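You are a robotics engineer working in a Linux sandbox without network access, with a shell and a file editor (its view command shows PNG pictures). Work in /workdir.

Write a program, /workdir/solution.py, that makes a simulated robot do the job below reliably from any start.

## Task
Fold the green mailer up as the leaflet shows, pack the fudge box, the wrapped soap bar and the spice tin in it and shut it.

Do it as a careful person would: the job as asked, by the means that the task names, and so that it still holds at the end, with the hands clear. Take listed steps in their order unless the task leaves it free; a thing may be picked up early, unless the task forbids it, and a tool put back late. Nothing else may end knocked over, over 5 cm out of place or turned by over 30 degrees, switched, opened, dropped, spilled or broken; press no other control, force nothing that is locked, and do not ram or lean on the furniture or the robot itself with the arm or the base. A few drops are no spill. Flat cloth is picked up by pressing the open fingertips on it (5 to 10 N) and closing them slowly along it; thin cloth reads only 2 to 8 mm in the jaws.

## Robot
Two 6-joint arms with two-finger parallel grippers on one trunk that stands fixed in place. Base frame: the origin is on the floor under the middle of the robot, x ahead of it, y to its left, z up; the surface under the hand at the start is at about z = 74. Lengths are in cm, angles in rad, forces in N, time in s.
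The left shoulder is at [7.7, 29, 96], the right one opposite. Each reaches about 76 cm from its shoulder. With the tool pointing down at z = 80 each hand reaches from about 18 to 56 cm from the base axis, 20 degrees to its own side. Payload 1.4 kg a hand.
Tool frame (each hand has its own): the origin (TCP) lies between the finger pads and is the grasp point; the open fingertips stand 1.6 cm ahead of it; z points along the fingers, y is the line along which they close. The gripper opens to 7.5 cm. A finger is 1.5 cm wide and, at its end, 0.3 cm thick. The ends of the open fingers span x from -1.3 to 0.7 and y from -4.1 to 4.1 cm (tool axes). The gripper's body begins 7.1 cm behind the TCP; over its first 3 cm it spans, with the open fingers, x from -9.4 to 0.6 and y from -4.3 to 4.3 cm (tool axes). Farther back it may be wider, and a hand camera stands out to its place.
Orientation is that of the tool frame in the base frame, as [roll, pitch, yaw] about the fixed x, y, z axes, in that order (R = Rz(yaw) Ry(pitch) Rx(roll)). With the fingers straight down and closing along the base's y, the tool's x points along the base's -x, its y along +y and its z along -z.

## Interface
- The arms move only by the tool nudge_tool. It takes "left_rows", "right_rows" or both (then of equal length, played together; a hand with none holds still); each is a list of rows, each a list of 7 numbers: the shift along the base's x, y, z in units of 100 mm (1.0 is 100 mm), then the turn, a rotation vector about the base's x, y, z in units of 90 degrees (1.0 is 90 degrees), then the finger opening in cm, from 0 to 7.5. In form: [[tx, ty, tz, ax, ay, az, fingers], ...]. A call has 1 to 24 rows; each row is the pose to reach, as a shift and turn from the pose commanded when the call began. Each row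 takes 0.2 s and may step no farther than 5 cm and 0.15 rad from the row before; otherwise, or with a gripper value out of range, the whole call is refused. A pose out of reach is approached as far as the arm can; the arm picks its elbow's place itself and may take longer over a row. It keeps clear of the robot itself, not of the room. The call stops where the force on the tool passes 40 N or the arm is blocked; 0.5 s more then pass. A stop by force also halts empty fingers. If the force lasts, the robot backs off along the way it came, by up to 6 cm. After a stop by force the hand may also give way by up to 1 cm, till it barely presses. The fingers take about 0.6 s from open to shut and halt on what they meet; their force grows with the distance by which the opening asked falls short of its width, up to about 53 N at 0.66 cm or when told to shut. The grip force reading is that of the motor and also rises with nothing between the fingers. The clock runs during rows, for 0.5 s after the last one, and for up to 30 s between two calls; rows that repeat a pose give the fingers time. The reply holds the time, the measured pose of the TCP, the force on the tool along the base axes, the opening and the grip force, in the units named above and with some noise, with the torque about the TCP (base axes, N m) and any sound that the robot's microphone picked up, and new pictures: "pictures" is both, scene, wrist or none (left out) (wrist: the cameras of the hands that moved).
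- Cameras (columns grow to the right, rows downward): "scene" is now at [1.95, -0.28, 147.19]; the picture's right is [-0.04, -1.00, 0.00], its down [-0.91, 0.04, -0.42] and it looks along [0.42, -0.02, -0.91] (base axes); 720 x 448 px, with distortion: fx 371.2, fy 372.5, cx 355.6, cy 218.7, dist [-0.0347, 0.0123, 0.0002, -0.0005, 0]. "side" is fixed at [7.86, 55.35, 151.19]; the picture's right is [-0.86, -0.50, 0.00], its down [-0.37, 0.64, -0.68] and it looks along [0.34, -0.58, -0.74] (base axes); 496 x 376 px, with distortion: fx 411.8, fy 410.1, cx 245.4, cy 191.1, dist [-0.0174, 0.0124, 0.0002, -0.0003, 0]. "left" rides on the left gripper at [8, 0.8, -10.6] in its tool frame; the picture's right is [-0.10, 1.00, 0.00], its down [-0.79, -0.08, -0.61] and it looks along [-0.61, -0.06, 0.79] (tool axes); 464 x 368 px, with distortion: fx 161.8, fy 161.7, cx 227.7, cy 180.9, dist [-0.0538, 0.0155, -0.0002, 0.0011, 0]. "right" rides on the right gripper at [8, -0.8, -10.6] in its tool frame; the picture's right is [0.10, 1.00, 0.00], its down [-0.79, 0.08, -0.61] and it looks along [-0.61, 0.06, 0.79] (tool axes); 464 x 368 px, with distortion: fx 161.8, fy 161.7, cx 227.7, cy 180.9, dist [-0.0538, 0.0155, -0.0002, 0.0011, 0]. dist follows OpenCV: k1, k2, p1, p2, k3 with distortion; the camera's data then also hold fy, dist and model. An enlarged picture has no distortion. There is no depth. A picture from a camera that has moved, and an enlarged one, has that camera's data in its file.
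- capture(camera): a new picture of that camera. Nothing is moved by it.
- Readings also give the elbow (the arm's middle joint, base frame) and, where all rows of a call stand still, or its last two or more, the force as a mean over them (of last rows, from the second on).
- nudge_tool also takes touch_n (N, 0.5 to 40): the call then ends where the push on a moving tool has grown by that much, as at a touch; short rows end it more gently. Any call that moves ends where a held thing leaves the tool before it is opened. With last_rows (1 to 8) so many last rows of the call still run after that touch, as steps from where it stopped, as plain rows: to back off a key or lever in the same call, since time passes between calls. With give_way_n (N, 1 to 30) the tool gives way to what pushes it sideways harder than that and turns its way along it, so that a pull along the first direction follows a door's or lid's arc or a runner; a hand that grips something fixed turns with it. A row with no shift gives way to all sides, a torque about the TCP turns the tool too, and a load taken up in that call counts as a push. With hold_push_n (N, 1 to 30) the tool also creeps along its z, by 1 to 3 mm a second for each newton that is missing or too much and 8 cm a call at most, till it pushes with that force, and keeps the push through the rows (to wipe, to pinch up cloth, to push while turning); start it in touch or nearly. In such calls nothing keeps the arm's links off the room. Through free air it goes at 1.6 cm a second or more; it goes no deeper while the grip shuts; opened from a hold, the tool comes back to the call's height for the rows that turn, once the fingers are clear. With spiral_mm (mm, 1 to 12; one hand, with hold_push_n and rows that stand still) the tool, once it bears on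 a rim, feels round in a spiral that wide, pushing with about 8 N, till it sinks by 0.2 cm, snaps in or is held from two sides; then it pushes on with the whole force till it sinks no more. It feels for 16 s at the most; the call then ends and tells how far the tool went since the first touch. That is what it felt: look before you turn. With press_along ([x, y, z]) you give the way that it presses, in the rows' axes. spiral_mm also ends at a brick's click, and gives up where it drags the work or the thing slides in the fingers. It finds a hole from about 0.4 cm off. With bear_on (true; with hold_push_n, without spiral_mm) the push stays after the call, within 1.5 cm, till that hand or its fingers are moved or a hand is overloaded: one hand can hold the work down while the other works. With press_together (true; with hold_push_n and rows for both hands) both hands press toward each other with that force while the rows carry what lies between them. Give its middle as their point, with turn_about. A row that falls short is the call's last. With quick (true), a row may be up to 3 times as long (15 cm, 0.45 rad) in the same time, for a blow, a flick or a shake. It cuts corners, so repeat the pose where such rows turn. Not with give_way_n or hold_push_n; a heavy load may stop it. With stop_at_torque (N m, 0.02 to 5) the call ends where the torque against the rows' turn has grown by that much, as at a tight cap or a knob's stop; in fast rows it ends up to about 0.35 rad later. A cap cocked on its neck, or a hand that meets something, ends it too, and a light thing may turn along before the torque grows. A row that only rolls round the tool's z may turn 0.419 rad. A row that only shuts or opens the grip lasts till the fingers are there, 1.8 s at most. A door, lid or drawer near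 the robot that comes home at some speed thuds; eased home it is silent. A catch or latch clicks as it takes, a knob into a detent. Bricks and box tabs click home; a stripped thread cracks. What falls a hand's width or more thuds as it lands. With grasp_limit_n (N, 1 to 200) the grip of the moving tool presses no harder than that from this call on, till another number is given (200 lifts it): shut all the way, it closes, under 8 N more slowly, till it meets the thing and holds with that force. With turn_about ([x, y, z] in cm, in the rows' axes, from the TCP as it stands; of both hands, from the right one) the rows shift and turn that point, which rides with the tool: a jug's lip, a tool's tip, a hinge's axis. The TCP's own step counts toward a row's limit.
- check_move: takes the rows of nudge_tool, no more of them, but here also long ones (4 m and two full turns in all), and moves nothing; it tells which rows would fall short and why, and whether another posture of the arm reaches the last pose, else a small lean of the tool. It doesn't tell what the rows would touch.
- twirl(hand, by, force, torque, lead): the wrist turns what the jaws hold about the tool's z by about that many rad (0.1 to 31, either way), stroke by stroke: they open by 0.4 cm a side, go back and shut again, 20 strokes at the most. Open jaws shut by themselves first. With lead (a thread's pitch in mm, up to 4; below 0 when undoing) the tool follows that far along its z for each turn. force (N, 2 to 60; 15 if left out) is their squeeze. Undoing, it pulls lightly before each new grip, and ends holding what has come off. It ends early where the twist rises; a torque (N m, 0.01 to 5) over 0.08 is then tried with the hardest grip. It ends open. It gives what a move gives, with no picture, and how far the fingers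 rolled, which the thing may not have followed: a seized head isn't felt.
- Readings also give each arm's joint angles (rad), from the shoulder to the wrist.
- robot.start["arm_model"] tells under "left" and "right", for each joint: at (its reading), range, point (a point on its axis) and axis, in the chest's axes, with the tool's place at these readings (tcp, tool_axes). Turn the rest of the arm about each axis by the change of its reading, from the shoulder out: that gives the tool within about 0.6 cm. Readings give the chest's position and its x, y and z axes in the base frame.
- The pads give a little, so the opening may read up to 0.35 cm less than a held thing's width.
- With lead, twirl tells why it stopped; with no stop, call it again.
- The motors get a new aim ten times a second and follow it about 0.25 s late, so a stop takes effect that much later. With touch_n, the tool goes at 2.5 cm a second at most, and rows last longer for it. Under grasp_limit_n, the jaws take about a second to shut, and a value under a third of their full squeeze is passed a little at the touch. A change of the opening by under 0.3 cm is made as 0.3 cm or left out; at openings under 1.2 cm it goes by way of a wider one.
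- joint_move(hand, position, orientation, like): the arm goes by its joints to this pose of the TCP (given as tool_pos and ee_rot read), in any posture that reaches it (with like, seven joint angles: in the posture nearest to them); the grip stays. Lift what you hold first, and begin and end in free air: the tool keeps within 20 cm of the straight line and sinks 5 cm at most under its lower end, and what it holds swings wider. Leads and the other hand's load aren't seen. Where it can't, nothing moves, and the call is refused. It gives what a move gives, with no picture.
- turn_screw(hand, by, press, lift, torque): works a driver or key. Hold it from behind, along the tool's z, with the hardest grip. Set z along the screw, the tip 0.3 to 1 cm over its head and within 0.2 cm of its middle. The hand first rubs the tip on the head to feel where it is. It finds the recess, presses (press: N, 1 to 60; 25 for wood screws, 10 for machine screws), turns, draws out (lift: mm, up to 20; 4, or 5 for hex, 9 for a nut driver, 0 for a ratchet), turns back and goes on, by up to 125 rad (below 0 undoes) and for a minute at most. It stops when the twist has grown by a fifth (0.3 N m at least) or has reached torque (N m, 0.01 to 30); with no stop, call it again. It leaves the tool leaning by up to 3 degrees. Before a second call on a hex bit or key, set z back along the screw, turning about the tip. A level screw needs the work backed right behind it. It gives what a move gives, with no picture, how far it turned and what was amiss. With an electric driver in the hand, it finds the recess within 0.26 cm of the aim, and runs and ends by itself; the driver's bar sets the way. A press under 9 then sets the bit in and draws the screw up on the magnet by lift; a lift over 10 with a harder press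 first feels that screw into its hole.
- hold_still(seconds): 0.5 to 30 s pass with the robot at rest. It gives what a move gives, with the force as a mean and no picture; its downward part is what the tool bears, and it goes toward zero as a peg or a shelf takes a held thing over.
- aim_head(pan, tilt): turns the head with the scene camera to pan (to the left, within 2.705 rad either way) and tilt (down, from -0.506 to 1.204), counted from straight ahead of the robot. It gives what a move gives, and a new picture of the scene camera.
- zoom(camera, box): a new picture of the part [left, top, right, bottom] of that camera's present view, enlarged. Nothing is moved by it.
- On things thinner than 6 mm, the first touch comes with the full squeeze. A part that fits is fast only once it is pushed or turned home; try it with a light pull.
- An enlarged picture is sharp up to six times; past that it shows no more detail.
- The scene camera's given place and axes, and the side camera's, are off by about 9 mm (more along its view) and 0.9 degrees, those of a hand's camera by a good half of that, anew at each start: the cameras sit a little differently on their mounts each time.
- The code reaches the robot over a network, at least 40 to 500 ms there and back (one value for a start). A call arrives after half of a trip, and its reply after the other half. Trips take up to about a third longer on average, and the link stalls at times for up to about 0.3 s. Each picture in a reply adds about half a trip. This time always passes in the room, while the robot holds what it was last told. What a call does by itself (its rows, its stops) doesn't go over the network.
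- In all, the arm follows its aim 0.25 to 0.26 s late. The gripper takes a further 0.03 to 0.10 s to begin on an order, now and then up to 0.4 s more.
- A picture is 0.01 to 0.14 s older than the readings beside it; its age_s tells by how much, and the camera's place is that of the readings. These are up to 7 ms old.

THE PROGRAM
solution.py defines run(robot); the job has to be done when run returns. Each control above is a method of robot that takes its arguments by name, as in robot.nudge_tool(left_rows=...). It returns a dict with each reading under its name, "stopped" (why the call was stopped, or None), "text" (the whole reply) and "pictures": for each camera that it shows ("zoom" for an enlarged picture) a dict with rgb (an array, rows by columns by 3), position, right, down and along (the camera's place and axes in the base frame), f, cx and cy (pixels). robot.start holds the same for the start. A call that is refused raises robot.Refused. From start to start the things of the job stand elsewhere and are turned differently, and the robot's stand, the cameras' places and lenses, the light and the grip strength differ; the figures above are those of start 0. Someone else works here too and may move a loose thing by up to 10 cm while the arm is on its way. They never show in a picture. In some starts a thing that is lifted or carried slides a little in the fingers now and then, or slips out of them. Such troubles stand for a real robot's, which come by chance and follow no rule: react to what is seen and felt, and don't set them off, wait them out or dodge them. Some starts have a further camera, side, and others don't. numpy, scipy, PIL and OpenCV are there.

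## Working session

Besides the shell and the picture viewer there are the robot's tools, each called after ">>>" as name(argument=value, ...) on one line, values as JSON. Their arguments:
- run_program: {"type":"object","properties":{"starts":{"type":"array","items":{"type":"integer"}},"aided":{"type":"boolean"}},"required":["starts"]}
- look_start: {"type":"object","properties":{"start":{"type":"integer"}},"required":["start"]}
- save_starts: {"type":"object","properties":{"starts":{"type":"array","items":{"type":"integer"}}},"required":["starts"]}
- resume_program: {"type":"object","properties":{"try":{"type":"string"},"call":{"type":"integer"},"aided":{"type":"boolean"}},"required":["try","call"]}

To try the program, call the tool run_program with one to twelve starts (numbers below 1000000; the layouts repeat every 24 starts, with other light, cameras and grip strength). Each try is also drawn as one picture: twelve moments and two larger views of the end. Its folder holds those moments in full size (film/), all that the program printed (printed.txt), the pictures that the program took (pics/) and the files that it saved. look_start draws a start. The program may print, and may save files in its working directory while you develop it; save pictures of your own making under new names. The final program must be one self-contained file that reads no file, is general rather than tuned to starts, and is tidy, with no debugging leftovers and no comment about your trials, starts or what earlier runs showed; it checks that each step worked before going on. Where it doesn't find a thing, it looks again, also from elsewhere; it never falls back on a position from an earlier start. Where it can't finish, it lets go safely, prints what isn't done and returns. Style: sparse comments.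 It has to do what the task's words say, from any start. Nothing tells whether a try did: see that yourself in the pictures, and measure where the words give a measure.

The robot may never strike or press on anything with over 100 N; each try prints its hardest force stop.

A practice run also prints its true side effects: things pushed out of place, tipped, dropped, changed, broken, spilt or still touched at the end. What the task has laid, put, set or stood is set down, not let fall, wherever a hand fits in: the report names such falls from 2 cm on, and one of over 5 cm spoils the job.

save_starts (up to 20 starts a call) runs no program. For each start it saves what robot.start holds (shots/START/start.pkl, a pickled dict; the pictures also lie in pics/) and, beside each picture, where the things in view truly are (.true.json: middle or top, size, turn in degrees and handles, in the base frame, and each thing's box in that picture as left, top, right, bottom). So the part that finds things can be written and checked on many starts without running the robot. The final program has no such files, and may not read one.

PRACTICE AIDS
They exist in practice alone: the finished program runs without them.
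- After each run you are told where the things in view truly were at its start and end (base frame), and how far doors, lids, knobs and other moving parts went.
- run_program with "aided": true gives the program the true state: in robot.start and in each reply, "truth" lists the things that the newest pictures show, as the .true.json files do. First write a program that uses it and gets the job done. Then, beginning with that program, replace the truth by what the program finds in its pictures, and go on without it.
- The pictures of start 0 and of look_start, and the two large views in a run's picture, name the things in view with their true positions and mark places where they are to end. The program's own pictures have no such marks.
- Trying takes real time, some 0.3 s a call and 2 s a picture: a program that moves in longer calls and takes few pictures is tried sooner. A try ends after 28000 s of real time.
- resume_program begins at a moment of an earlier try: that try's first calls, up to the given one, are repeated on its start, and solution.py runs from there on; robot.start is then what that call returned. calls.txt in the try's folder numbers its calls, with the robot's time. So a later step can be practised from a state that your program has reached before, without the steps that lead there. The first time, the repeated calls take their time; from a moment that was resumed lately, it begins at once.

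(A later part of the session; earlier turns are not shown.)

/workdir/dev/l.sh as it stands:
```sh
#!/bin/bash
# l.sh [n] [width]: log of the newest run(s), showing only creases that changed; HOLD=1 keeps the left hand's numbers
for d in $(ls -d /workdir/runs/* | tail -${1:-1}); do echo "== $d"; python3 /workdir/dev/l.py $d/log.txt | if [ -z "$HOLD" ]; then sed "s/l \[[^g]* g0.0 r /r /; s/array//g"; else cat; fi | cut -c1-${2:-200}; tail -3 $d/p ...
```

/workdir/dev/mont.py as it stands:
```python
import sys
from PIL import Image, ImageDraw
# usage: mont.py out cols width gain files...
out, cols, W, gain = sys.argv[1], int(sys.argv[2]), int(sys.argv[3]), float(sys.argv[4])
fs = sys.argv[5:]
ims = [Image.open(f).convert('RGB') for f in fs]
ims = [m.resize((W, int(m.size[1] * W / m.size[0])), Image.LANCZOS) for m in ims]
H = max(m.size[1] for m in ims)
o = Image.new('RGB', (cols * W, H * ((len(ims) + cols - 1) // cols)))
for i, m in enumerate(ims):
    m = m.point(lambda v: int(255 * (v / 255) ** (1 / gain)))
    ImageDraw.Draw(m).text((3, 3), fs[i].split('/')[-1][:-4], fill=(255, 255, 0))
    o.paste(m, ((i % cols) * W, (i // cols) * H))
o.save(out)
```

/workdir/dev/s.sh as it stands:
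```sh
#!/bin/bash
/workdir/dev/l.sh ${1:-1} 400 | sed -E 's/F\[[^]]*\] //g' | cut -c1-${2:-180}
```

```bash
cd /workdir; sed -n 330,570p dev/steps1.py; cat dev/plan.py; cat dev/t3.py
```

```text
    checkpoint(b, "pinched")
def hold_in(b, m, h):
    hold_down(b, m, h, 5.3, -0.7, 20, **INBOX)
def swap(b, m, h):
    """Hand h takes over the holding."""
    aside(b, m, h); let_up(b, OTHER[h]); aside(b, m, OTHER[h]); hold_in(b, m, h)
    return see(b, "held", side=False)
def astride(m, h, z, grip, press=0, v=0, **k):
    return m.goal(h, A(9.5, v - 0.5 * max(z - 0.3, 0), z), *tilted(0, 27), grip, A(0, 0, -press), **k)
def hold_astride(b, m, h):
    b.move(speed=3, **{h: [astride(m, h, 11, 4.5, by_joints=True), astride(m, h, 2, 4.5)]})
    b.hold = astride(m, h, 0.4, 4.5, 18)
    b.move(speed=1, **{h: [astride(m, h, 0.4, 4.5), b.hold]})
def clamp(b, m, h):
    b.move(speed=1, rest=3, **{h: [astride(m, h, 0.7, 4.5), astride(m, h, 0.7, 2), astride(m, h, 0.7, 1), astride(m, h, 0.7, 0)]})
    b.hold = astride(m, h, 0.4, 0, 15)
    b.move(speed=1, **{h: [b.hold]})
def nudge_walls(b, m, h):
    def front(v, z=4.5, f=0): return m.goal(h, A(6, v, z), slant(20, 10), FRONT, 0, A(0, f, 0))
    b.move(speed=3, **{h: [front(-10, 11), front(-10)]})
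    b.move(speed=1.5, **{h: [front(-5.3, f=2)]}); print(tips(b, m)); b.robot.state()
    b.move(speed=2.5, **{h: [front(-8), front(-8, 11)]})
    def top(w, up=0, off=0, f=0, **k):
        a = rad(w); r = 20.3 + up
        return m.goal(h, A(4.5, 5.65 + r * np.cos(a) + off, r * np.sin(a)), slant(30, 15), OUTWARD, 7.5, A(0, -f, 0), at=A(0, 0, 1.6), **k)
    w = m.fold["back"] + m.fold["lid"] * 0.7
    b.move(speed=3, **{h: [m.goal(h, A(16, -3, 24), slant(30, 15), OUTWARD, 7.5, by_joints=True), top(w, 5), top(w)]})
    b.move(speed=1.5, **{h: [top(85, off=-3.75, f=0.5), top(102, off=-3.75, f=1)]}); print(tips(b, m)); see(b, "pulled", 20)
    b.move(speed=2, **{h: [top(88), top(88, 5), m.goal(h, A(18, 0, 24), slant(30, 15), OUTWARD, 7.5)]})
def ear_grip(m, h, wall, w, grip, press=0, u=9.7):
    s = 1 if wall == "back" else -1; a = rad(w)
    tilt = 40 - 0.7 * (92 - w) if wall == "back" else 18 + 0.7 * (92 - w)
    tcp = A(u, s * (5.65 + 2.6 * np.cos(a) - 3.7 * np.sin(a)), 0.15 + 2.6 * np.sin(a) + 3.7 * np.cos(a))
    return m.goal(h, tcp, *tilted(0, tilt), grip, A(0, 0, -press), at=A(0, 0, 0))
def set_wall(b, m, h, wall):
    w = np.clip(m.fold[wall], 55, 88)
    b.move(speed=1.5, **{h: [ear_grip(m, h, wall, w, 4, u=9.9)]})
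    b.move(speed=1, rest=4, grasp_limit_n=15, **{h: [ear_grip(m, h, wall, w, 2), ear_grip(m, h, wall, w, 0)]}); print(tips(b, m, [h]), b.reply[h + "_gripper_force"]); b.robot.state()
    b.move(speed=1, rest=2, **{h: [ear_grip(m, h, wall, (w + 92) / 2, 0, 6), ear_grip(m, h, wall, 92, 0, 11 if wall == "front" else 16)]}); print(tips(b, m, [h]), b.reply[h + "_gripper_force"]); b.robot.state()
def free_wall(b, m, h, wall):
    b.move(speed=1, rest=2, grasp_limit_n=200, **{h: [ear_grip(m, h, wall, 90, 0), ear_grip(m, h, wall, 90, 4)]})
def roll_at(m, h, u, z, out, grip, fu=0, fz=0):
    return m.goal(h, A(u, 0.3, z), *tilted(out, 27), grip, A(fu, 0, fz), at=A(0, -grip / 2, 1.6))
def roll_legs(b, m, h, legs):
    for leg in legs:
        b.move(speed=1, **{h: [roll_at(m, h, *p) for p in leg]}); print(tips(b, m, [h])); b.robot.state()
def half_roll(b, m, h):
    b.move(speed=3, **{h: [roll_at(m, h, 23, 9, 40, 4.5), roll_at(m, h, 20.5, 4, 55, 4.5)]})
    roll_legs(b, m, h, ([(13.6, 4, 55, 4.5, -1.5, 0), (12, 4.6, 42, 4.5, -1.5, -1)], [(10.6, 4.6, 28, 4.5, -1.5, -2), (10.5, 4.6, 25, 4.5, -0.5, -2)]))
def full_roll(b, m, h):
    roll_legs(b, m, h, ([(10.3, 3.8, 10, 4.5, -1, -4)], [(10.1, 3, 3, 3.8, 0, -4)], [(10.1, 2.4, 0, 2.5, 0, -3)], [(10.1, 2.4, 0, 1.3, 0, -2)] * 3))
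def roll_at(m, h, u, z, out, grip, fu=0, fz=0):
    return m.goal(h, A(u, np.interp(out, [28, 55], [3.1, 1.5]), z), *tilted(out, np.interp(out, [0, 28, 55], [49, 42, 30])), grip, A(fu, 0, fz), at=A(0, -grip / 2, 1.6))
def seat(b, m, h):
    def at(z, grip, fz=0): return m.goal(h, A(9.55, 3.1, z), *tilted(0, 49), grip, A(0, 0, fz))
    def show():
        a = b.arm[h]; print("palm", np.round(m.R.T @ (a.p + a.R @ PALM - m.origin), 1), tips(b, m, [h]), b.reply[h + "_gripper_force"]); b.robot.state()
    b.arm[h].contact = PALM
    for fz, grip in ((-6, 1.2), (-13, 1.2), (-20, 1.2), (-25, 1.2), (-20, 0.6), (-20, 1.2)):
        b.move(speed=1, rest=4, **{h: [at(1.4, grip, fz)]}); show()
        if "click" in b.reply["text"]: break
    see(b, "seated", 18)
    b.move(speed=1, **{h: [at(1.6, 1.2)]}); b.arm[h].contact = TIP
def seat(b, m, h):
    def at(z, grip, fz=0): return m.goal(h, A(9.55, 3.1, z), *tilted(0, 49), grip, A(0, 0, fz))
    def show():
        a = b.arm[h]; print("palm", np.round(m.R.T @ (a.p + a.R @ PALM - m.origin), 1), tips(b, m, [h]), b.reply[h + "_gripper_force"]); b.robot.state()
    b.arm[h].contact = PALM
    for z, fz, grip in ((2.2, 0, 0.6), (2.2, 0, 1.2), (1.6, -12, 1.2), (1.6, -22, 1.2), (1.6, -20, 0.6), (1.8, -3, 0.6), (1.8, -3, 1.2), (1.6, -22, 1.2), (1.6, -20, 0.6), (1.8, -3, 0.6), (1.8, -3, 1.2), (1.6, -22, 1.2)):
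        b.move(speed=1, rest=4, **{h: [at(z, grip, fz)]}); show()
        if "click" in b.reply["text"]: break
    see(b, "seated", 18)
    b.move(speed=1, **{h: [at(1.6, 1.2)]}); b.arm[h].contact = TIP
def ridge(m, h, z, grip, fz=0, out=0, **k): return m.goal(h, A(9.55, 3.1 - 1.15 * max(z - 2.5, 0), z), *tilted(out, 49), grip, A(0, 0, fz), **k)
def seat(b, m, h):
    def show():
        a = b.arm[h]; print("palm", np.round(m.R.T @ (a.p + a.R @ PALM - m.origin), 1), tips(b, m, [h]), b.reply[h + "_gripper_force"]); b.robot.state()
    b.arm[h].contact = PALM
    for z, fz, grip in ((2.2, 0, 0.6), (2.2, 0, 1.2), (1.6, -12, 1.2), (1.6, -22, 1.2), (1.6, -20, 0.6), (1.8, -3, 0.6), (1.8, -3, 1.2), (1.6, -24, 1.2)):
        b.move(speed=1, rest=4, **{h: [ridge(m, h, z, grip, fz)]}); show()
        if "click" in b.reply["text"]: break
    b.move(speed=1, **{h: [ridge(m, h, 1.6, 1.2)]}); b.arm[h].contact = TIP
def leave_side(b, m, h):
    b.move(speed=1.5, **{h: [ridge(m, h, 2.5, 3), ridge(m, h, 8.5, 3)]})
def wing_back(b, m, h):
    def at(v, f=0, **k): return m.goal(h, A(12.8, v, 12.5), slant(25, 55), FRONT, 0, A(0, f, 0), **k)
    b.move(speed=3, **{h: [at(1, by_joints=True)]})
    b.move(speed=1.5, **{h: [at(4.5), at(9, 3)]}); print(tips(b, m)); b.robot.state()
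    b.move(speed=2.5, **{h: [at(2)]}); aside(b, m, h)
def seat(b, m, h):
    def show():
        a = b.arm[h]; print("palm", np.round(m.R.T @ (a.p + a.R @ PALM - m.origin), 1), tips(b, m, [h]), b.reply[h + "_gripper_force"]); b.robot.state()
    b.arm[h].contact = PALM
    for z, fz, limit in ((2.2, 0, 30), (2.2, 0, 7), (1.6, -12, 7), (1.6, -22, 7), (1.8, -3, 30), (1.8, -3, 10), (1.6, -24, 10), (1.6, -24, 4)):
        b.move(speed=1, rest=4, grasp_limit_n=limit, **{h: [ridge(m, h, z, 0, fz)]}); show()
        if "click" in b.reply["text"]: break
    b.move(speed=1, grasp_limit_n=200, **{h: [ridge(m, h, 1.6, 1.2)]}); b.arm[h].contact = TIP
def seat(b, m, h, limit=6):
    def show():
        a = b.arm[h]; print("palm", np.round(m.R.T @ (a.p + a.R @ PALM - m.origin), 1), tips(b, m, [h]), b.reply[h + "_gripper_force"]); b.robot.state()
    b.arm[h].contact = PALM
    for z, fz, grip in ((2.2, 0, 1.6), (2.2, 0, 0), (1.6, -12, 0), (1.6, -22, 0), (1.6, -25, 0), (1.6, -20, 1.3), (1.6, -20, 0), (1.8, -3, 1.3), (1.8, -3, 0), (1.6, -24, 0)):
        b.arm[h].grip = grip
        b.move(speed=1, rest=5, grasp_limit_n=limit, **{h: [ridge(m, h, z, grip, fz)]}); show()
        if "click" in b.reply["text"]: break
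    b.move(speed=1, grasp_limit_n=200, **{h: [ridge(m, h, 1.6, 1.2)]}); b.arm[h].contact = TIP
def pack(b, m, h, name, u, width, side, az=0):
    t = b.robot.things[name]; c = A(*t["centre"])
    if name == "spice tin": x = A(0, 1, 0) if az else A(-1, 0, 0)
    else: a = rad(t["yaw"]); x = -A(np.cos(a), np.sin(a), 0)
    tilt, off = (10, 0) if name == "spice tin" else (24, 1.3)
    G = frame([0, 0, 1], x); held = G.T @ frame(-x * np.sin(rad(tilt)) - A(0, 0, np.cos(rad(tilt))), x); at = A(off, 0, 2.1)
    def goal(foot, G, grip, **k): return Goal(foot + G @ at, G @ held, grip, **k)
    foot = A(c[0], c[1], TABLE)
    b.move(speed=3, **{h: [goal(foot + A(0, 0, 10), G, 7.5, by_joints=True)]})
    if np.linalg.norm(A(*b.robot.things[name]["centre"]) - c) > 0.5: return pack(b, m, h, name, u, width, side, az)
    b.move(speed=3, **{h: [goal(foot, G, 7.5)]}); b.settle(h)
    b.fingers(rest=6, grasp_limit_n=20, **{h: 0}); print(name, b.arm[h].width, b.reply[h + "_gripper_force"], b.robot.things[name]["centre"])
    K = m.R @ rot([0, 1, 0], rad(side)) @ frame([0, 0, 1], A(-1, 0, 0) if az else FRONT)
    to = m.point(u, 0.5, 0.4 + abs(np.sin(rad(side))) * width / 2)
    up = m.R @ A(np.sin(rad(side)) * 8, -0.8, 9)
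    b.move(speed=2, **{h: [goal(foot + A(0, 0, 11), G, 0), goal(m.point(SIDE[h] * 24, -3, 12), K, 0, by_joints=True), goal(to + up + m.R @ A(0, -3, 1), K, 0, by_joints=True), goal(to + up, K, 0)]}); b.settle(h)
    b.move(speed=1.2, **{h: [goal(to, K, 0)]}); b.settle(h); print(tips(b, m, [h]))
    t = b.robot.things[name]; print(m.R.T @ (A(*t["centre"]) - m.origin), t["yaw"], t["tilt"], t["foot_top_z"]); b.robot.state()
    b.fingers(rest=3, grasp_limit_n=200, **{h: width + 0.7})
    b.move(speed=1.5, **{h: [goal(to + up, K, width + 0.7)]})
    b.move(speed=3, **{h: [m.goal(h, A(6, -7, 13), slant(0, 10), FRONT, 7.5), m.goal(h, A(26, -7, 14), A(0, 0, -1), FRONT, 7.5, by_joints=True)]})
    m = see(b, "packed", 18, side=False); t = b.robot.things[name]; print(m.R.T @ (A(*t["centre"]) - m.origin), t["yaw"], t["tilt"])
    return m
def lid_axes(phi):
    a = rad(phi); return A(0, -np.sin(a), np.cos(a)), A(0, -np.cos(a), -np.sin(a))
LID_HINGE = A(0, 5.65, 6.25)
def wing_at(phi, alpha, d, r):
    up, inner = lid_axes(phi); along = OUTWARD * np.cos(rad(alpha)) + inner * np.sin(rad(alpha)); normal = inner * np.cos(rad(alpha)) - OUTWARD * np.sin(rad(alpha))
    return LID_HINGE + A(8.73, 0, 0) + up * r + along * d, along, normal, up
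def wing_grip(m, h, alpha, grip, d=4.0, slope=55, phi=0, **k):
    p, along, normal, up = wing_at(phi, alpha, d, 7.2)
    z = -(up * np.cos(rad(slope)) + along * np.sin(rad(slope)))
    return m.goal(h, p, z, along, grip, at=A(0, 0, 0), **k)
def flap_grip(m, h, phi, theta, grip, s=3.3, u=3, skew=0, press=0, **k):
    e = lid_axes(theta)[0]; p = LID_HINGE + lid_axes(phi)[0] * 11.05 + e * s + A(u, 0, 0)
    return m.goal(h, p, -(e * np.cos(rad(skew)) + OUTWARD * np.sin(rad(skew))), OUTWARD * (1 if skew < 20 else -1), grip, A(0, 0, -press), at=A(0, 0, 0), **k)
def bend_wings(b, m):
    a0 = {h: m.fold[h + " wing"] for h in HANDS}; phi = m.fold["lid"]
    b.move(speed=3, **seq(lambda h: m.goal(h, A(24, 2, 17), lean(45), OUTWARD, 6, by_joints=True), lambda h: wing_grip(m, h, 0, 6, d=8), lambda h: wing_grip(m, h, 0, 6)))
    b.fingers(left=0, right=0, rest=5); print(tips(b, m)); b.robot.state()
    for leg in (((20, 20), (45, 45), (65, 65)), ((65, 85), (65, 102)), ((82, 82), (102, 65)), ((78, 58), (54, 54))):
        b.move(speed=1.5, **seq(*[lambda h, a=a: wing_grip(m, h, a[h == "right"], 0) for a in leg])); print(tips(b, m)); b.robot.state()
    b.fingers(left=3, right=3, rest=3)
    b.move(speed=2.5, **seq(lambda h: wing_grip(m, h, 52, 3, d=10), lambda h: m.goal(h, A(24, -4, 16), lean(20), FRONT, 0, by_joints=True)))
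def bend_flap(b, m, h):
    def at(th, grip, s=3.3, press=0, phi=0, **k): return flap_grip(m, h, phi, th, grip, s, skew=10, press=press, **k)
    b.move(speed=3, **{h: [m.goal(h, A(14, -6, 25), slant(15, 40), OUTWARD, 6, by_joints=True), at(28, 6, 9), at(20, 6)]})
    b.move(speed=1, rest=3, **{h: [at(12, 2), at(12, 0)]}); print(tips(b, m, [h])); b.robot.state()
    for leg in ((25, 40), (55, 70, 84)):
        b.move(speed=1.5, **{h: [at(t, 0, press=5, phi=-t / 10) for t in leg]}); print(tips(b, m, [h])); b.robot.state()
    b.move(speed=2, **{h: [at(65, 0), at(45, 0), at(45, 3), at(45, 3, 9)]})
def press_flap(b, m, h):
    def at(tilt, back, f=0):
        e, inner = lid_axes(tilt); p = LID_HINGE + A(3, 0, 11.05) + e * back
        return m.goal(h, p, -(e * np.cos(rad(5)) + OUTWARD * np.sin(rad(5))), OUTWARD, 7.5, -e * f, at=A(0, 3.1, -7.1))
    b.move(speed=2, **{h: [at(12, 15), at(5, 6)]}); print(tips(b, m, [h])); b.robot.state()
    b.arm[h].contact = PALM
    for leg in ([(5, 3, 4)], [(8, 1.5, 4)], [(18, 0.6, 4)], [(32, 0.4, 4)]):
        b.move(speed=1, **{h: [at(*p) for p in leg]}); print(tips(b, m, [h])); b.robot.state()
    see(b, "pressed", 20)
    b.move(speed=2, **{h: [at(15, 2), at(10, 6), at(12, 14)]}); b.arm[h].contact = TIP
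def wing_push(m, h, phi, alpha, gap=0, f=0, down=0, **k):
    p, along, normal, up = wing_at(phi, alpha, 2.4, 7.6)
    return m.goal(h, p - normal * (0.4 + gap), lean(52, 5), FRONT, 0, normal * f - A(0, 0, down), **k)
def lower_lid(b, m):
    a0 = {h: m.fold[h + " wing"] for h in HANDS}
    b.move(speed=3, **seq(lambda h: backed(wing_push(m, h, 0, a0[h], 1), 7, by_joints=True), lambda h: wing_push(m, h, 0, a0[h], 1)))
    for leg in ([(0, 60, 0, 1.5), (0, 80, 0, 3), (0, 102, 0, 5)], [(12, 102, 0, 5, 2), (25, 102, 0, 5, 2.5)], [(40, 100, 0, 5, 2.5), (52, 98, 0, 5, 2.5)]):
        b.move(speed=1, **seq(*[lambda h, p=p: wing_push(m, h, *p) for p in leg])); print(tips(b, m)); b.robot.state()
    b.move(speed=2, **seq(lambda h: wing_push(m, h, 50, 90, 1), lambda h: backed(wing_push(m, h, 50, 90, 1), 8)))
def flap_push(m, h, phi, beta, s=3.8, gap=0, f=0, drag=0, **k):
    up = lid_axes(phi)[0]; e, inner = lid_axes(phi + beta)
    return m.goal(h, LID_HINGE + A(2, 0, 0) + up * 11.05 + e * s - inner * (0.4 + gap), slant(22, 38), OUTWARD, 0, inner * f + e * drag, **k)
def lid_push(m, h, phi, r=6.5, gap=0, f=0, **k):
    up, inner = lid_axes(phi)
    return m.goal(h, LID_HINGE + A(3, 0, 0) + up * r - inner * (0.4 + gap), slant(42, -5), FRONT, 0, inner * f, **k)
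def tuck(b, m, h):
    o = OTHER[h]; p0, b0 = m.fold["lid"], m.fold["flap"]
    b.move(speed=3, **{h: [backed(flap_push(m, h, p0, b0, 4, 1.5), 5, by_joints=True), flap_push(m, h, p0, b0, 4, 1.5)], o: [backed(lid_push(m, o, p0, gap=1.5), 6, by_joints=True), lid_push(m, o, p0, gap=1.5)]})
    for leg in ([(p0, b0, 4, 0, 0.5), (p0, 60, 4, 0, 2.5, -1.5)], [(p0, 80, 3.8, 0, 4, -1)], [(p0, 100, 3.6, 0, 5), (p0, 118, 3.5, 0, 5.5, 1.5)]):
        b.move(speed=1, **{h: [flap_push(m, h, *p) for p in leg]}); print(tips(b, m, [h])); b.robot.state()
    for leg in ([(p0 + 3, 118, 2), (52, 118, 4)], [(62, 116, 4.5)], [(72, 110, 5)]):
        b.move(speed=1, **{h: [flap_push(m, h, p, q, 3.2, 0, 5, 1) for p, q, f in leg], o: [lid_push(m, o, p, f=f) for p, q, f in leg]}); print(tips(b, m)); b.robot.state()
    see(b, "tucked", 18); checkpoint(b, "tucked")
    b.move(speed=1, **{h: [flap_push(m, h, 72, 100, 2.6, 1.5), backed(flap_push(m, h, 72, 100, 2.6, 1.5), 8)]}); b.robot.state()
    for p, f in ((82, 7), (91, 12)):
        b.move(speed=1, rest=2, **{o: [lid_push(m, o, p, f=f)]}); print(tips(b, m)); b.robot.state()
    b.move(speed=2, **{o: [lid_push(m, o, 90), backed(lid_push(m, o, 90), 8)]})
def fork(m, h, phi, beta, u, grip, along, lift=0, f=0, down=0, **k):
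    """upper fingertip on the flap (along > 0) or the lid (along < 0), lower one at u"""
    up, inner = lid_axes(phi); e, n = lid_axes(phi + beta)
    p = LID_HINGE + up * 11.05 + (e if along > 0 else up) * along + A(u - grip * np.cos(rad(58)), 0, 0.15 + lift)
    return m.goal(h, p, lean(58), FRONT, grip, A(-f, 0, -down), at=A(0, grip / 2, 1.6), **k)
def lower_lid(b, m):
    b0 = m.fold["flap"]; s0 = 2.6 / np.sin(rad(b0))
    b.move(speed=3, **seq(lambda h: fork(m, h, 0, b0, 19, 7.5, s0, 1.2, by_joints=True), lambda h: fork(m, h, 0, b0, 13, 7.5, s0, 1.2)))
    for leg in ([(0, b0, 8.4, 7.5, s0, 1.2, 2.5)], [(3, 55, 8.4, 7.5, 3, 0, 2.5, 1.5), (8, 68, 8.4, 7.2, 2.2, 0, 2.5, 2)], [(18, 72, 8.4, 6.5, 1.2, 0, 2.5, 2.5)], [(32, 65, 8.4, 6, 0.4, 0, 2.5, 2.5)], [(45, 60, 8.4, 5.5, -0.3, 0, 2.5, 2)], [(60, 60, 8.5, 4.5, -1.2, 0, 2, 2)]):
        b.move(speed=1, **seq(*[lambda h, p=p: fork(m, h, *p) for p in leg])); print(tips(b, m)); b.robot.state()
    see(b, "low", 20)
    b.move(speed=2, **seq(lambda h: fork(m, h, 60, 60, 11, 7.5, -1.2, 3), lambda h: fork(m, h, 60, 60, 19, 7.5, -1.2, 5)))
def flap_point(phi, beta, s, u=3):
    e, inner = lid_axes(phi + beta)
    return LID_HINGE + A(u, 0, 0) + lid_axes(phi)[0] * 11.05 + e * s - inner * 0.15, inner
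def across(tilt, out=10):
    e = lid_axes(tilt)[0]; return -(e * np.cos(rad(out)) + OUTWARD * np.sin(rad(out))), OUTWARD
def bend_flap(b, m, h):
    def at(th, grip, s=2.6, press=0, phi=0, tilt=None, **k):
        p, inner = flap_point(phi, th - phi, s)
        return m.goal(h, p, *across(th if tilt is None else tilt), grip, A(0, 0, -press), at=A(0, -min(grip, 99 if tilt else 0) / 2, 1.6), **k)
    b.move(speed=3, **{h: [m.goal(h, A(14, -6, 25), slant(15, 40), OUTWARD, 6, by_joints=True), at(28, 6, 8), at(20, 6)]})
    b.move(speed=1, rest=3, **{h: [at(12, 2), at(12, 0)]}); print(tips(b, m, [h])); b.robot.state()
    b.move(speed=1.5, **{h: [at(t, 0, press=5, phi=-t / 20) for t in (25, 40, 55, 70, 82)]}); print(tips(b, m, [h])); b.robot.state()
    for leg in ([(82, 2, 2.8, 5, 0, 75), (88, 5, 3.2, 5, 0, 58)], [(105, 7, 3.4, 6, 0, 45)], [(122, 7, 3.4, 7, 0, 45)], [(140, 7, 3.4, 8, 0, 48)]):
        b.move(speed=1.2, **{h: [at(*p) for p in leg]}); print(tips(b, m, [h])); b.robot.state()
    b.move(speed=2, **{h: [at(115, 7, 3.4, tilt=45), at(85, 7, 3.4, tilt=45), at(60, 7, 5, tilt=45), m.goal(h, A(22, -6, 20), lean(30), FRONT, 7.5, by_joints=True)]})
def corner(m, h, phi, beta, s, r=6.5, gap=0, press=0, **k):
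    front, inner = flap_point(phi, beta, s); up, down = lid_axes(phi)
    rear = LID_HINGE + A(3, 0, 0) + up * r - down * 0.15; d = rear - front
    tilt = np.degrees(np.arctan2(d[2], d[1])); z, x = across(tilt)
    return m.goal(h, (front + rear) / 2 - z * gap, z, x, min(7.5, np.linalg.norm(d) + gap / 3), A(0, 0, -press), **k)
def on_lid(m, h, phi, r=6.5, press=0, tilt=0, grip=7.5):
    up, down = lid_axes(phi)
    return m.goal(h, LID_HINGE + A(3, 0, 0) + up * r - down * 0.15, *across(tilt), grip, A(0, 0, -press), at=A(0, -grip / 2, 1.6))
def tuck(b, m, h):
    p0, b0 = m.fold["lid"], m.fold["flap"]
    b.move(speed=3, **{h: [m.goal(h, A(20, -3, 21), lean(25), OUTWARD, 7.5, by_joints=True), corner(m, h, p0, b0, 3.8, 7.5, 5.5, by_joints=True), corner(m, h, p0, b0, 3.8, 7.5, 0.5)]}); print(tips(b, m, [h])); b.robot.state()
    for p, q, s, r, f in ((p0 + 6, b0 + 15, 3.8, 7.2, 2), (50, 105, 3.7, 6.8, 3), (57, 120, 3.6, 6.5, 3.5), (66, 120, 3.2, 6.5, 4), (74, 115, 2.4, 6.5, 4)):
        b.move(speed=1, rest=1, **{h: [corner(m, h, p, q, s, r, press=f)]}); print(tips(b, m, [h])); b.robot.state()
    see(b, "tucked", 18); checkpoint(b, "tucked")
    for leg in ([(76, 6.5, 4, 3, 4.6), (78, 6.5, 5, 0, 7.5)], [(86, 6.5, 7)], [(93, 6.5, 12)]):
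        b.move(speed=1, rest=2, **{h: [on_lid(m, h, *p) for p in leg]}); print(tips(b, m, [h])); b.robot.state()
    b.move(speed=2, **{h: [on_lid(m, h, 90), raised(on_lid(m, h, 90), 8)]})
import pickle, sys
exec(open('/workdir/dev/core.py').read())
np.set_printoptions(precision=2, suppress=True, linewidth=200)
S0 = pickle.load(open('/workdir/shots/0/start.pkl', 'rb'))
KIN = {h: Kinematics(S0["arm_model"][h], np.array(S0["chest position"])) for h in HANDS}
PROF = np.array([(1.6, -0.7, 0.3), (0.7, -1.35, 0.42), (-1.2, -2.9, 0.75), (-3.5, -5.0, 1.4), (-5, -6.8, 2.1), (-6.5, -9.4, 2.7)])
def cloud(g, hand):
    """points, radii, distance behind the tip"""
    P = []
    for z in np.r_[1.6, 1.1, np.arange(0.5, -6.6, -0.7)]:
        x0 = np.interp(-z, -PROF[:, 0], PROF[:, 1]); t = np.interp(-z, -PROF[:, 0], PROF[:, 2])
        for x in np.linspace(x0, 0.6, int((0.6 - x0) / 0.9) + 2):
            for s in (-1, 1):
                P += [(x, s * (g / 2 + t), z, 0)] + ([(x, s * g / 2, z, 0)] if g > 0.5 or x in (x0, 0.6) else [])
    w = max(5, g / 2 + 2.7)
    for x in np.linspace(-9.6, 0.8, 9):
        for y in np.linspace(-w, w, 8):
            for z in (-7.1, -8.5, -10): P.append((x, y, z, 0))
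    for z in np.arange(-11, -18, -2.): P.append((-4.4, 0, z, 3.2))
    for x in np.arange(-1, 8, 1.): P.append((x, 0, -12.8, 0.7))
    P.append((8.7, -0.8 * SIDE[hand], -11.7, 2.2))
    return np.array(P)
_C = {}
def hand_cloud(hand, p, R, g, q=None):
    c = _C.get((g, hand))
    if c is None: c = _C[(g, hand)] = cloud(g, hand)
    P = c[:, :3] @ R.T + p; r = c[:, 3]; back = 1.6 - c[:, 2]
    if q is not None:
        pts = KIN[hand].chain(q)[2]
        ex = [(pts[5] + R[:, 2] * -3.6, 4.2), (pts[3] + (pts[5] - pts[3]) * 0.35, 4.5), (pts[3], 4.5)] + [(pts[2] + (pts[3] - pts[2]) * s, 4) for s in (0, .2, .4, .6, .8)]
        P = np.vstack([P, [e[0] for e in ex]]); r = np.r_[r, [e[1] for e in ex]]; back = np.r_[back, [25] * len(ex)]
    return P, r, back
def panel_dist(P, name, placed):
    """distance to the card, and signed height over its plane"""
    R, t = placed[name]; L = (P - t) @ R; poly = np.array([p for p in PANELS[name][3] if not (name == "front" and abs(p[0]) < 2)])
    e = np.roll(poly, -1, 0) - poly; d = L[:, None, :2] - poly
    s = np.clip((d * e).sum(2) / (e * e).sum(1), 0, 1); dd = np.linalg.norm(d - s[..., None] * e, axis=2).min(1)
    inside = (e[:, 0] * d[..., 1] - e[:, 1] * d[..., 0] >= 0).all(1)
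    return np.hypot(np.where(inside, 0, dd), L[:, 2]) - 0.15, L[:, 2], inside
def margin(hand, q):
    K = KIN[hand]; m = np.minimum(q - K.range[:, 0], K.range[:, 1] - q); m[2] = min(m[2], q[2] - 0.45)
    return m
def report(m, goals, tag="", skip=(), q0={}, minback=2.0):
    placed = m.placed(); out = tag; C = {}
    for h, g in goals.items():
        q, e = KIN[h].solve(g.p, g.R, q0.get(h, KIN[h].at))
        if e > 0.05: q, e = KIN[h].solve(g.p, g.R, KIN[h].at)
        q0[h] = q
        P, r, back = C[h] = hand_cloud(h, g.p, g.R, g.grip or 0, q)
        sel = back > minback; mm = margin(h, q)
        d = sorted(((panel_dist(P[sel], n, placed)[0] - r[sel]).min(), n) for n in PANELS if n not in skip)
        low = back > 6; keep = (back > 6) & (P[:, 2] - r < 93) & (np.arange(len(P)) < len(P) - 5)
        out += f" | {h[0]} ik{e:.1f} j{mm.argmin()}:{mm.min():.2f} tab{(P[low, 2] - r[low]).min() - 74:.1f} x{(P[keep, 0] - r[keep]).min() if keep.any() else 99:.0f}..{(P[:, 0] + r).max():.0f} " + ",".join(f"{n}:{v:.1f}" for v, n in d[:2])
    if len(C) == 2:
        (P, r, _), (Q, s, _) = C.values()
        out += f" | hands {(np.linalg.norm(P[:, None] - Q, axis=2) - r[:, None] - s).min():.1f}"
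    print(out)
def draw(m, goals, eye=(1, 0.0, -1), size=420, scale=7.5):
    F = frame(eye, [0, -1, 0] if abs(unit(eye)[1]) < 0.9 else [1, 0, 0]); F = np.stack([F[:, 0], np.cross(F[:, 2], F[:, 0]), F[:, 2]], 1)
    if F[2, 1] > 0: F = F * A(-1, -1, 1)
    c = m.point(0, 2, 7); im = np.full((size, size, 3), 235, np.uint8); items = []
    pr = lambda P: (P - c) @ F
    for n, (R, t) in m.placed().items():
        Q = pr(np.c_[PANELS[n][3], np.zeros(len(PANELS[n][3]))] @ R.T + t); items.append((Q[:, 2].mean(), 'p', Q, abs(R[:, 2] @ unit([.3, .5, 1]))))
    for h, g in goals.items():
        P, r, _ = hand_cloud(h, g.p, g.R, g.grip or 0, KIN[h].solve(g.p, g.R, KIN[h].at)[0])
        items += [(q[2], 's', q, (rr, h)) for q, rr in zip(pr(P), r)]
    for _, k, Q, a in sorted(items, key=lambda i: -i[0]):
        if k == 'p':
            pp = (Q[:, :2] * scale + size / 2).astype(np.int32); cv2.fillPoly(im, [pp], (60, int(110 + 100 * a), 60)); cv2.polylines(im, [pp], True, (0, 0, 0))
        else: cv2.circle(im, tuple((Q[:2] * scale + size / 2).astype(int)), max(1, int(a[0] * scale)), (200, 60, 0) if a[1] == 'left' else (0, 60, 200), 1)
    return im
from scipy.optimize import minimize
def xdir(a): return A(np.sin(rad(a)), -np.cos(rad(a)), 0)
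def score(m, h, g, other=None, skip=(), minback=2.5, why=False, contact=TIP):
    """smallest clearance, scaled by the expected error at that distance from the tip"""
    K = KIN[h]; q, e = K.solve(g.p, g.R, K.at); placed = m.placed()
    P, r, back = hand_cloud(h, g.p, g.R, g.grip or 0, q); tol = 0.5 + 0.06 * back; sel = back > minback
    s = {n: ((panel_dist(P[sel], n, placed)[0] - r[sel]) / tol[sel]).min() for n in PANELS if n not in skip and n != "base"}
    low = back > 4; s["table"] = ((P[low, 2] - r[low] - 74.3) / tol[low]).min()
    s["ik"] = margin(h, q).min() * 8 - e * 2
    pc, Rc = K.pose(q + K.levers(q, contact) @ g.force / 100 / Arm.STIFF); C, rc, bc = hand_cloud(h, pc, Rc, g.grip or 0)
    keep = (bc > 6) & (C[:, 2] - rc < 90); s["keep"] = (C[keep, 0] - rc[keep]).min() - 15.5 if keep.any() else 9
    if other is not None:
        o = OTHER[h]; Q, rq, _ = hand_cloud(o, other.p, other.R, other.grip or 0, KIN[o].solve(other.p, other.R, KIN[o].at)[0])
        s["hands"] = (np.linalg.norm(P[::2, None] - Q[::2], axis=2) - r[::2, None] - rq[::2]).min() - 2.5
    return " ".join(f"{n}:{v:.1f}" for n, v in sorted(s.items(), key=lambda i: i[1])[:3]) if why else min(s.values())
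def search(f, starts, step=15):
    out = []
    for x0 in starts:
        x0 = np.array(x0, float); r = minimize(lambda x: -f(x), x0, method="Nelder-Mead", options=dict(initial_simplex=np.vstack([x0, x0 + step * np.eye(len(x0))]), maxfev=90, xatol=1, fatol=0.02))
        out.append((round(-r.fun, 2), np.round(r.x)))
    return out
exec(open('/workdir/dev/plan.py').read()); exec(open('/workdir/dev/steps1.py').read())
F={'front':89,'back':89}
for h in HANDS: F.update({h+' outer':90,h+' top':82,h+' inner':98,h+' front ear':90,h+' back ear':90})
m=Mailer.at(39,0,0,F)
for p,a in ((0,50),(0,100),(52,95)):
    k=m.but({'left wing':a,'right wing':a,'lid':p,'flap':42}); report(k,{h:wing_push(k,h,p,a) for h in HANDS},f"{p} {a}",q0={})
for p,q in ((37,42),(37,80),(37,118),(55,118),(72,110)):
    k=m.but({'left wing':88,'right wing':88,'lid':p,'flap':q}); report(k,{'right':flap_push(k,'right',p,q,3.4),'left':lid_push(k,'left',p)},f"{p} {q}",q0={})
```

```bash
cd /workdir; ls runs/071_start7 runs/071_start7/pics | head -50; dev/s.sh 1 200; ls start0 start0/pics
```

```text
runs/071_start7:
calls.txt
ck_flap.pkl
ck_lowered.pkl
film
film.png
log.pkl
log.txt
pics
printed.txt
solution.py

runs/071_start7/pics:
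355_zoom.json
355_zoom.png
367_zoom.json
367_zoom.png
368_zoom.json
368_zoom.png
377_zoom.json
377_zoom.png
378_zoom.json
378_zoom.png
380_zoom.json
380_zoom.png
381_zoom.json
381_zoom.png
== /workdir/runs/071_start7
r [3.1 4.7 19.9] X[-0 1 -0] g0.2 [290] box [39.5, 0.6, 74.1] -89 tilt 0 | front=89 back=90 lid=5 flap=7 LO=90 LT=79 LFE=90 LW=53 RO=90 RT=82 RI=98 RW=49
r [2.9 3.5 17.1] X[0 2 -4] g0.2 [291] box [39.6, 0.6, 74.2] -89 tilt 0 | lid=3 flap=79 RFE=90
r [3.1 1.1 15.3] X[-0 -0 -5] g5.1 [292] box [39.6, 0.6, 74.1] -89 tilt 0 | lid=8 flap=65
r [3.2 -0.2 14.2] X[-0 1 -7] g7.1 [293] | flap=80
r [3.3 -0.6 12.3] X[-0 2 -6] g7.1 [294] | lid=11 flap=114
r [3.9 -0.4 9.9] X[0 0 -3] g7.0 [295] box [39.7, 0.5, 74.1] -89 tilt 0 | lid=6 flap=137
[299] flap box [40.5, -0.6, 74.1] -85 tilt 0 | lid=-1 flap=70 LI=101 LBE=90
CHECKPOINT flap call 299 
l [-6.9 3.1 15.6] X[4 0 1] g7.5 r [7 3.1 16.2] X[-5 0 -0] g7.3 [301] box [40.0, 2.5, 74.4] -92 tilt 3 | lid=-3 flap=76 LW=119
l [-6.4 1.5 13.9] X[1 0 0] g7.2 r [6 1.7 14.6] X[0 0 -1] g7.4 [302] box [40.8, 2.1, 74.1] -98 tilt 0 | lid=4 flap=88 LW=108 RW=62
l [-6.7 0.7 12.7] X[-1 -0 2] g6.5 r [6.2 0.9 14.2] X[-0 -0 -2] g6.5 [303] box [41.0, 2.0, 74.1] -100 tilt 0 | lid=8 flap=100 LW=98 RW=69
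l [-6.8 -1.3 11.6] X[-1 1 2] g5.9 r [6.2 -0.7 13.4] X[0 -0 -2] g6.0 [304] box [41.1, 2.0, 74.1] -100 tilt 0 | lid=10 flap=108 LW=69
l [-6.9 -2.5 10.5] X[-1 0 2] g5.6 r [6.3 -1.9 12.6] X[-1 -0 -3] g5.5 [305] box [41.1, 2.1, 74.1] -100 tilt 0 | lid=12 flap=112 LW=61 RW=72
l [-7.2 -2.7 9 ] X[-0 -1 -0] g4.5 r [6.3 -2.8 11.4] X[1 -0 -5] g4.3 [306] box [41.3, 2.1, 74.4] -102 tilt 2 | lid=4 RW=67
[308] low box [41.4, 2.1, 74.4] -102 tilt 2 | 
[311] lowered box [41.4, 2.1, 74.1] -102 tilt 0 | lid=2 RW=48
CHECKPOINT lowered call 311 
start0:
pics

start0/pics:
000_left.json
000_left.png
000_right.json
000_right.png
000_scene.json
000_scene.png
000_side.json
000_side.png
```

```bash
cd /workdir; python3 dev/mont.py pics/m.png 3 500 0.8 runs/071_start7/pics/355_zoom.png runs/071_start7/pics/367_zoom.png runs/071_start7/pics/368_zoom.png runs/071_start7/pics/377_zoom.png runs/071_start7/pics/378_zoom.png runs/070_start7/pics/$(ls runs/070_start7/pics | grep png | tail -1)
```

```text
(no output)
```

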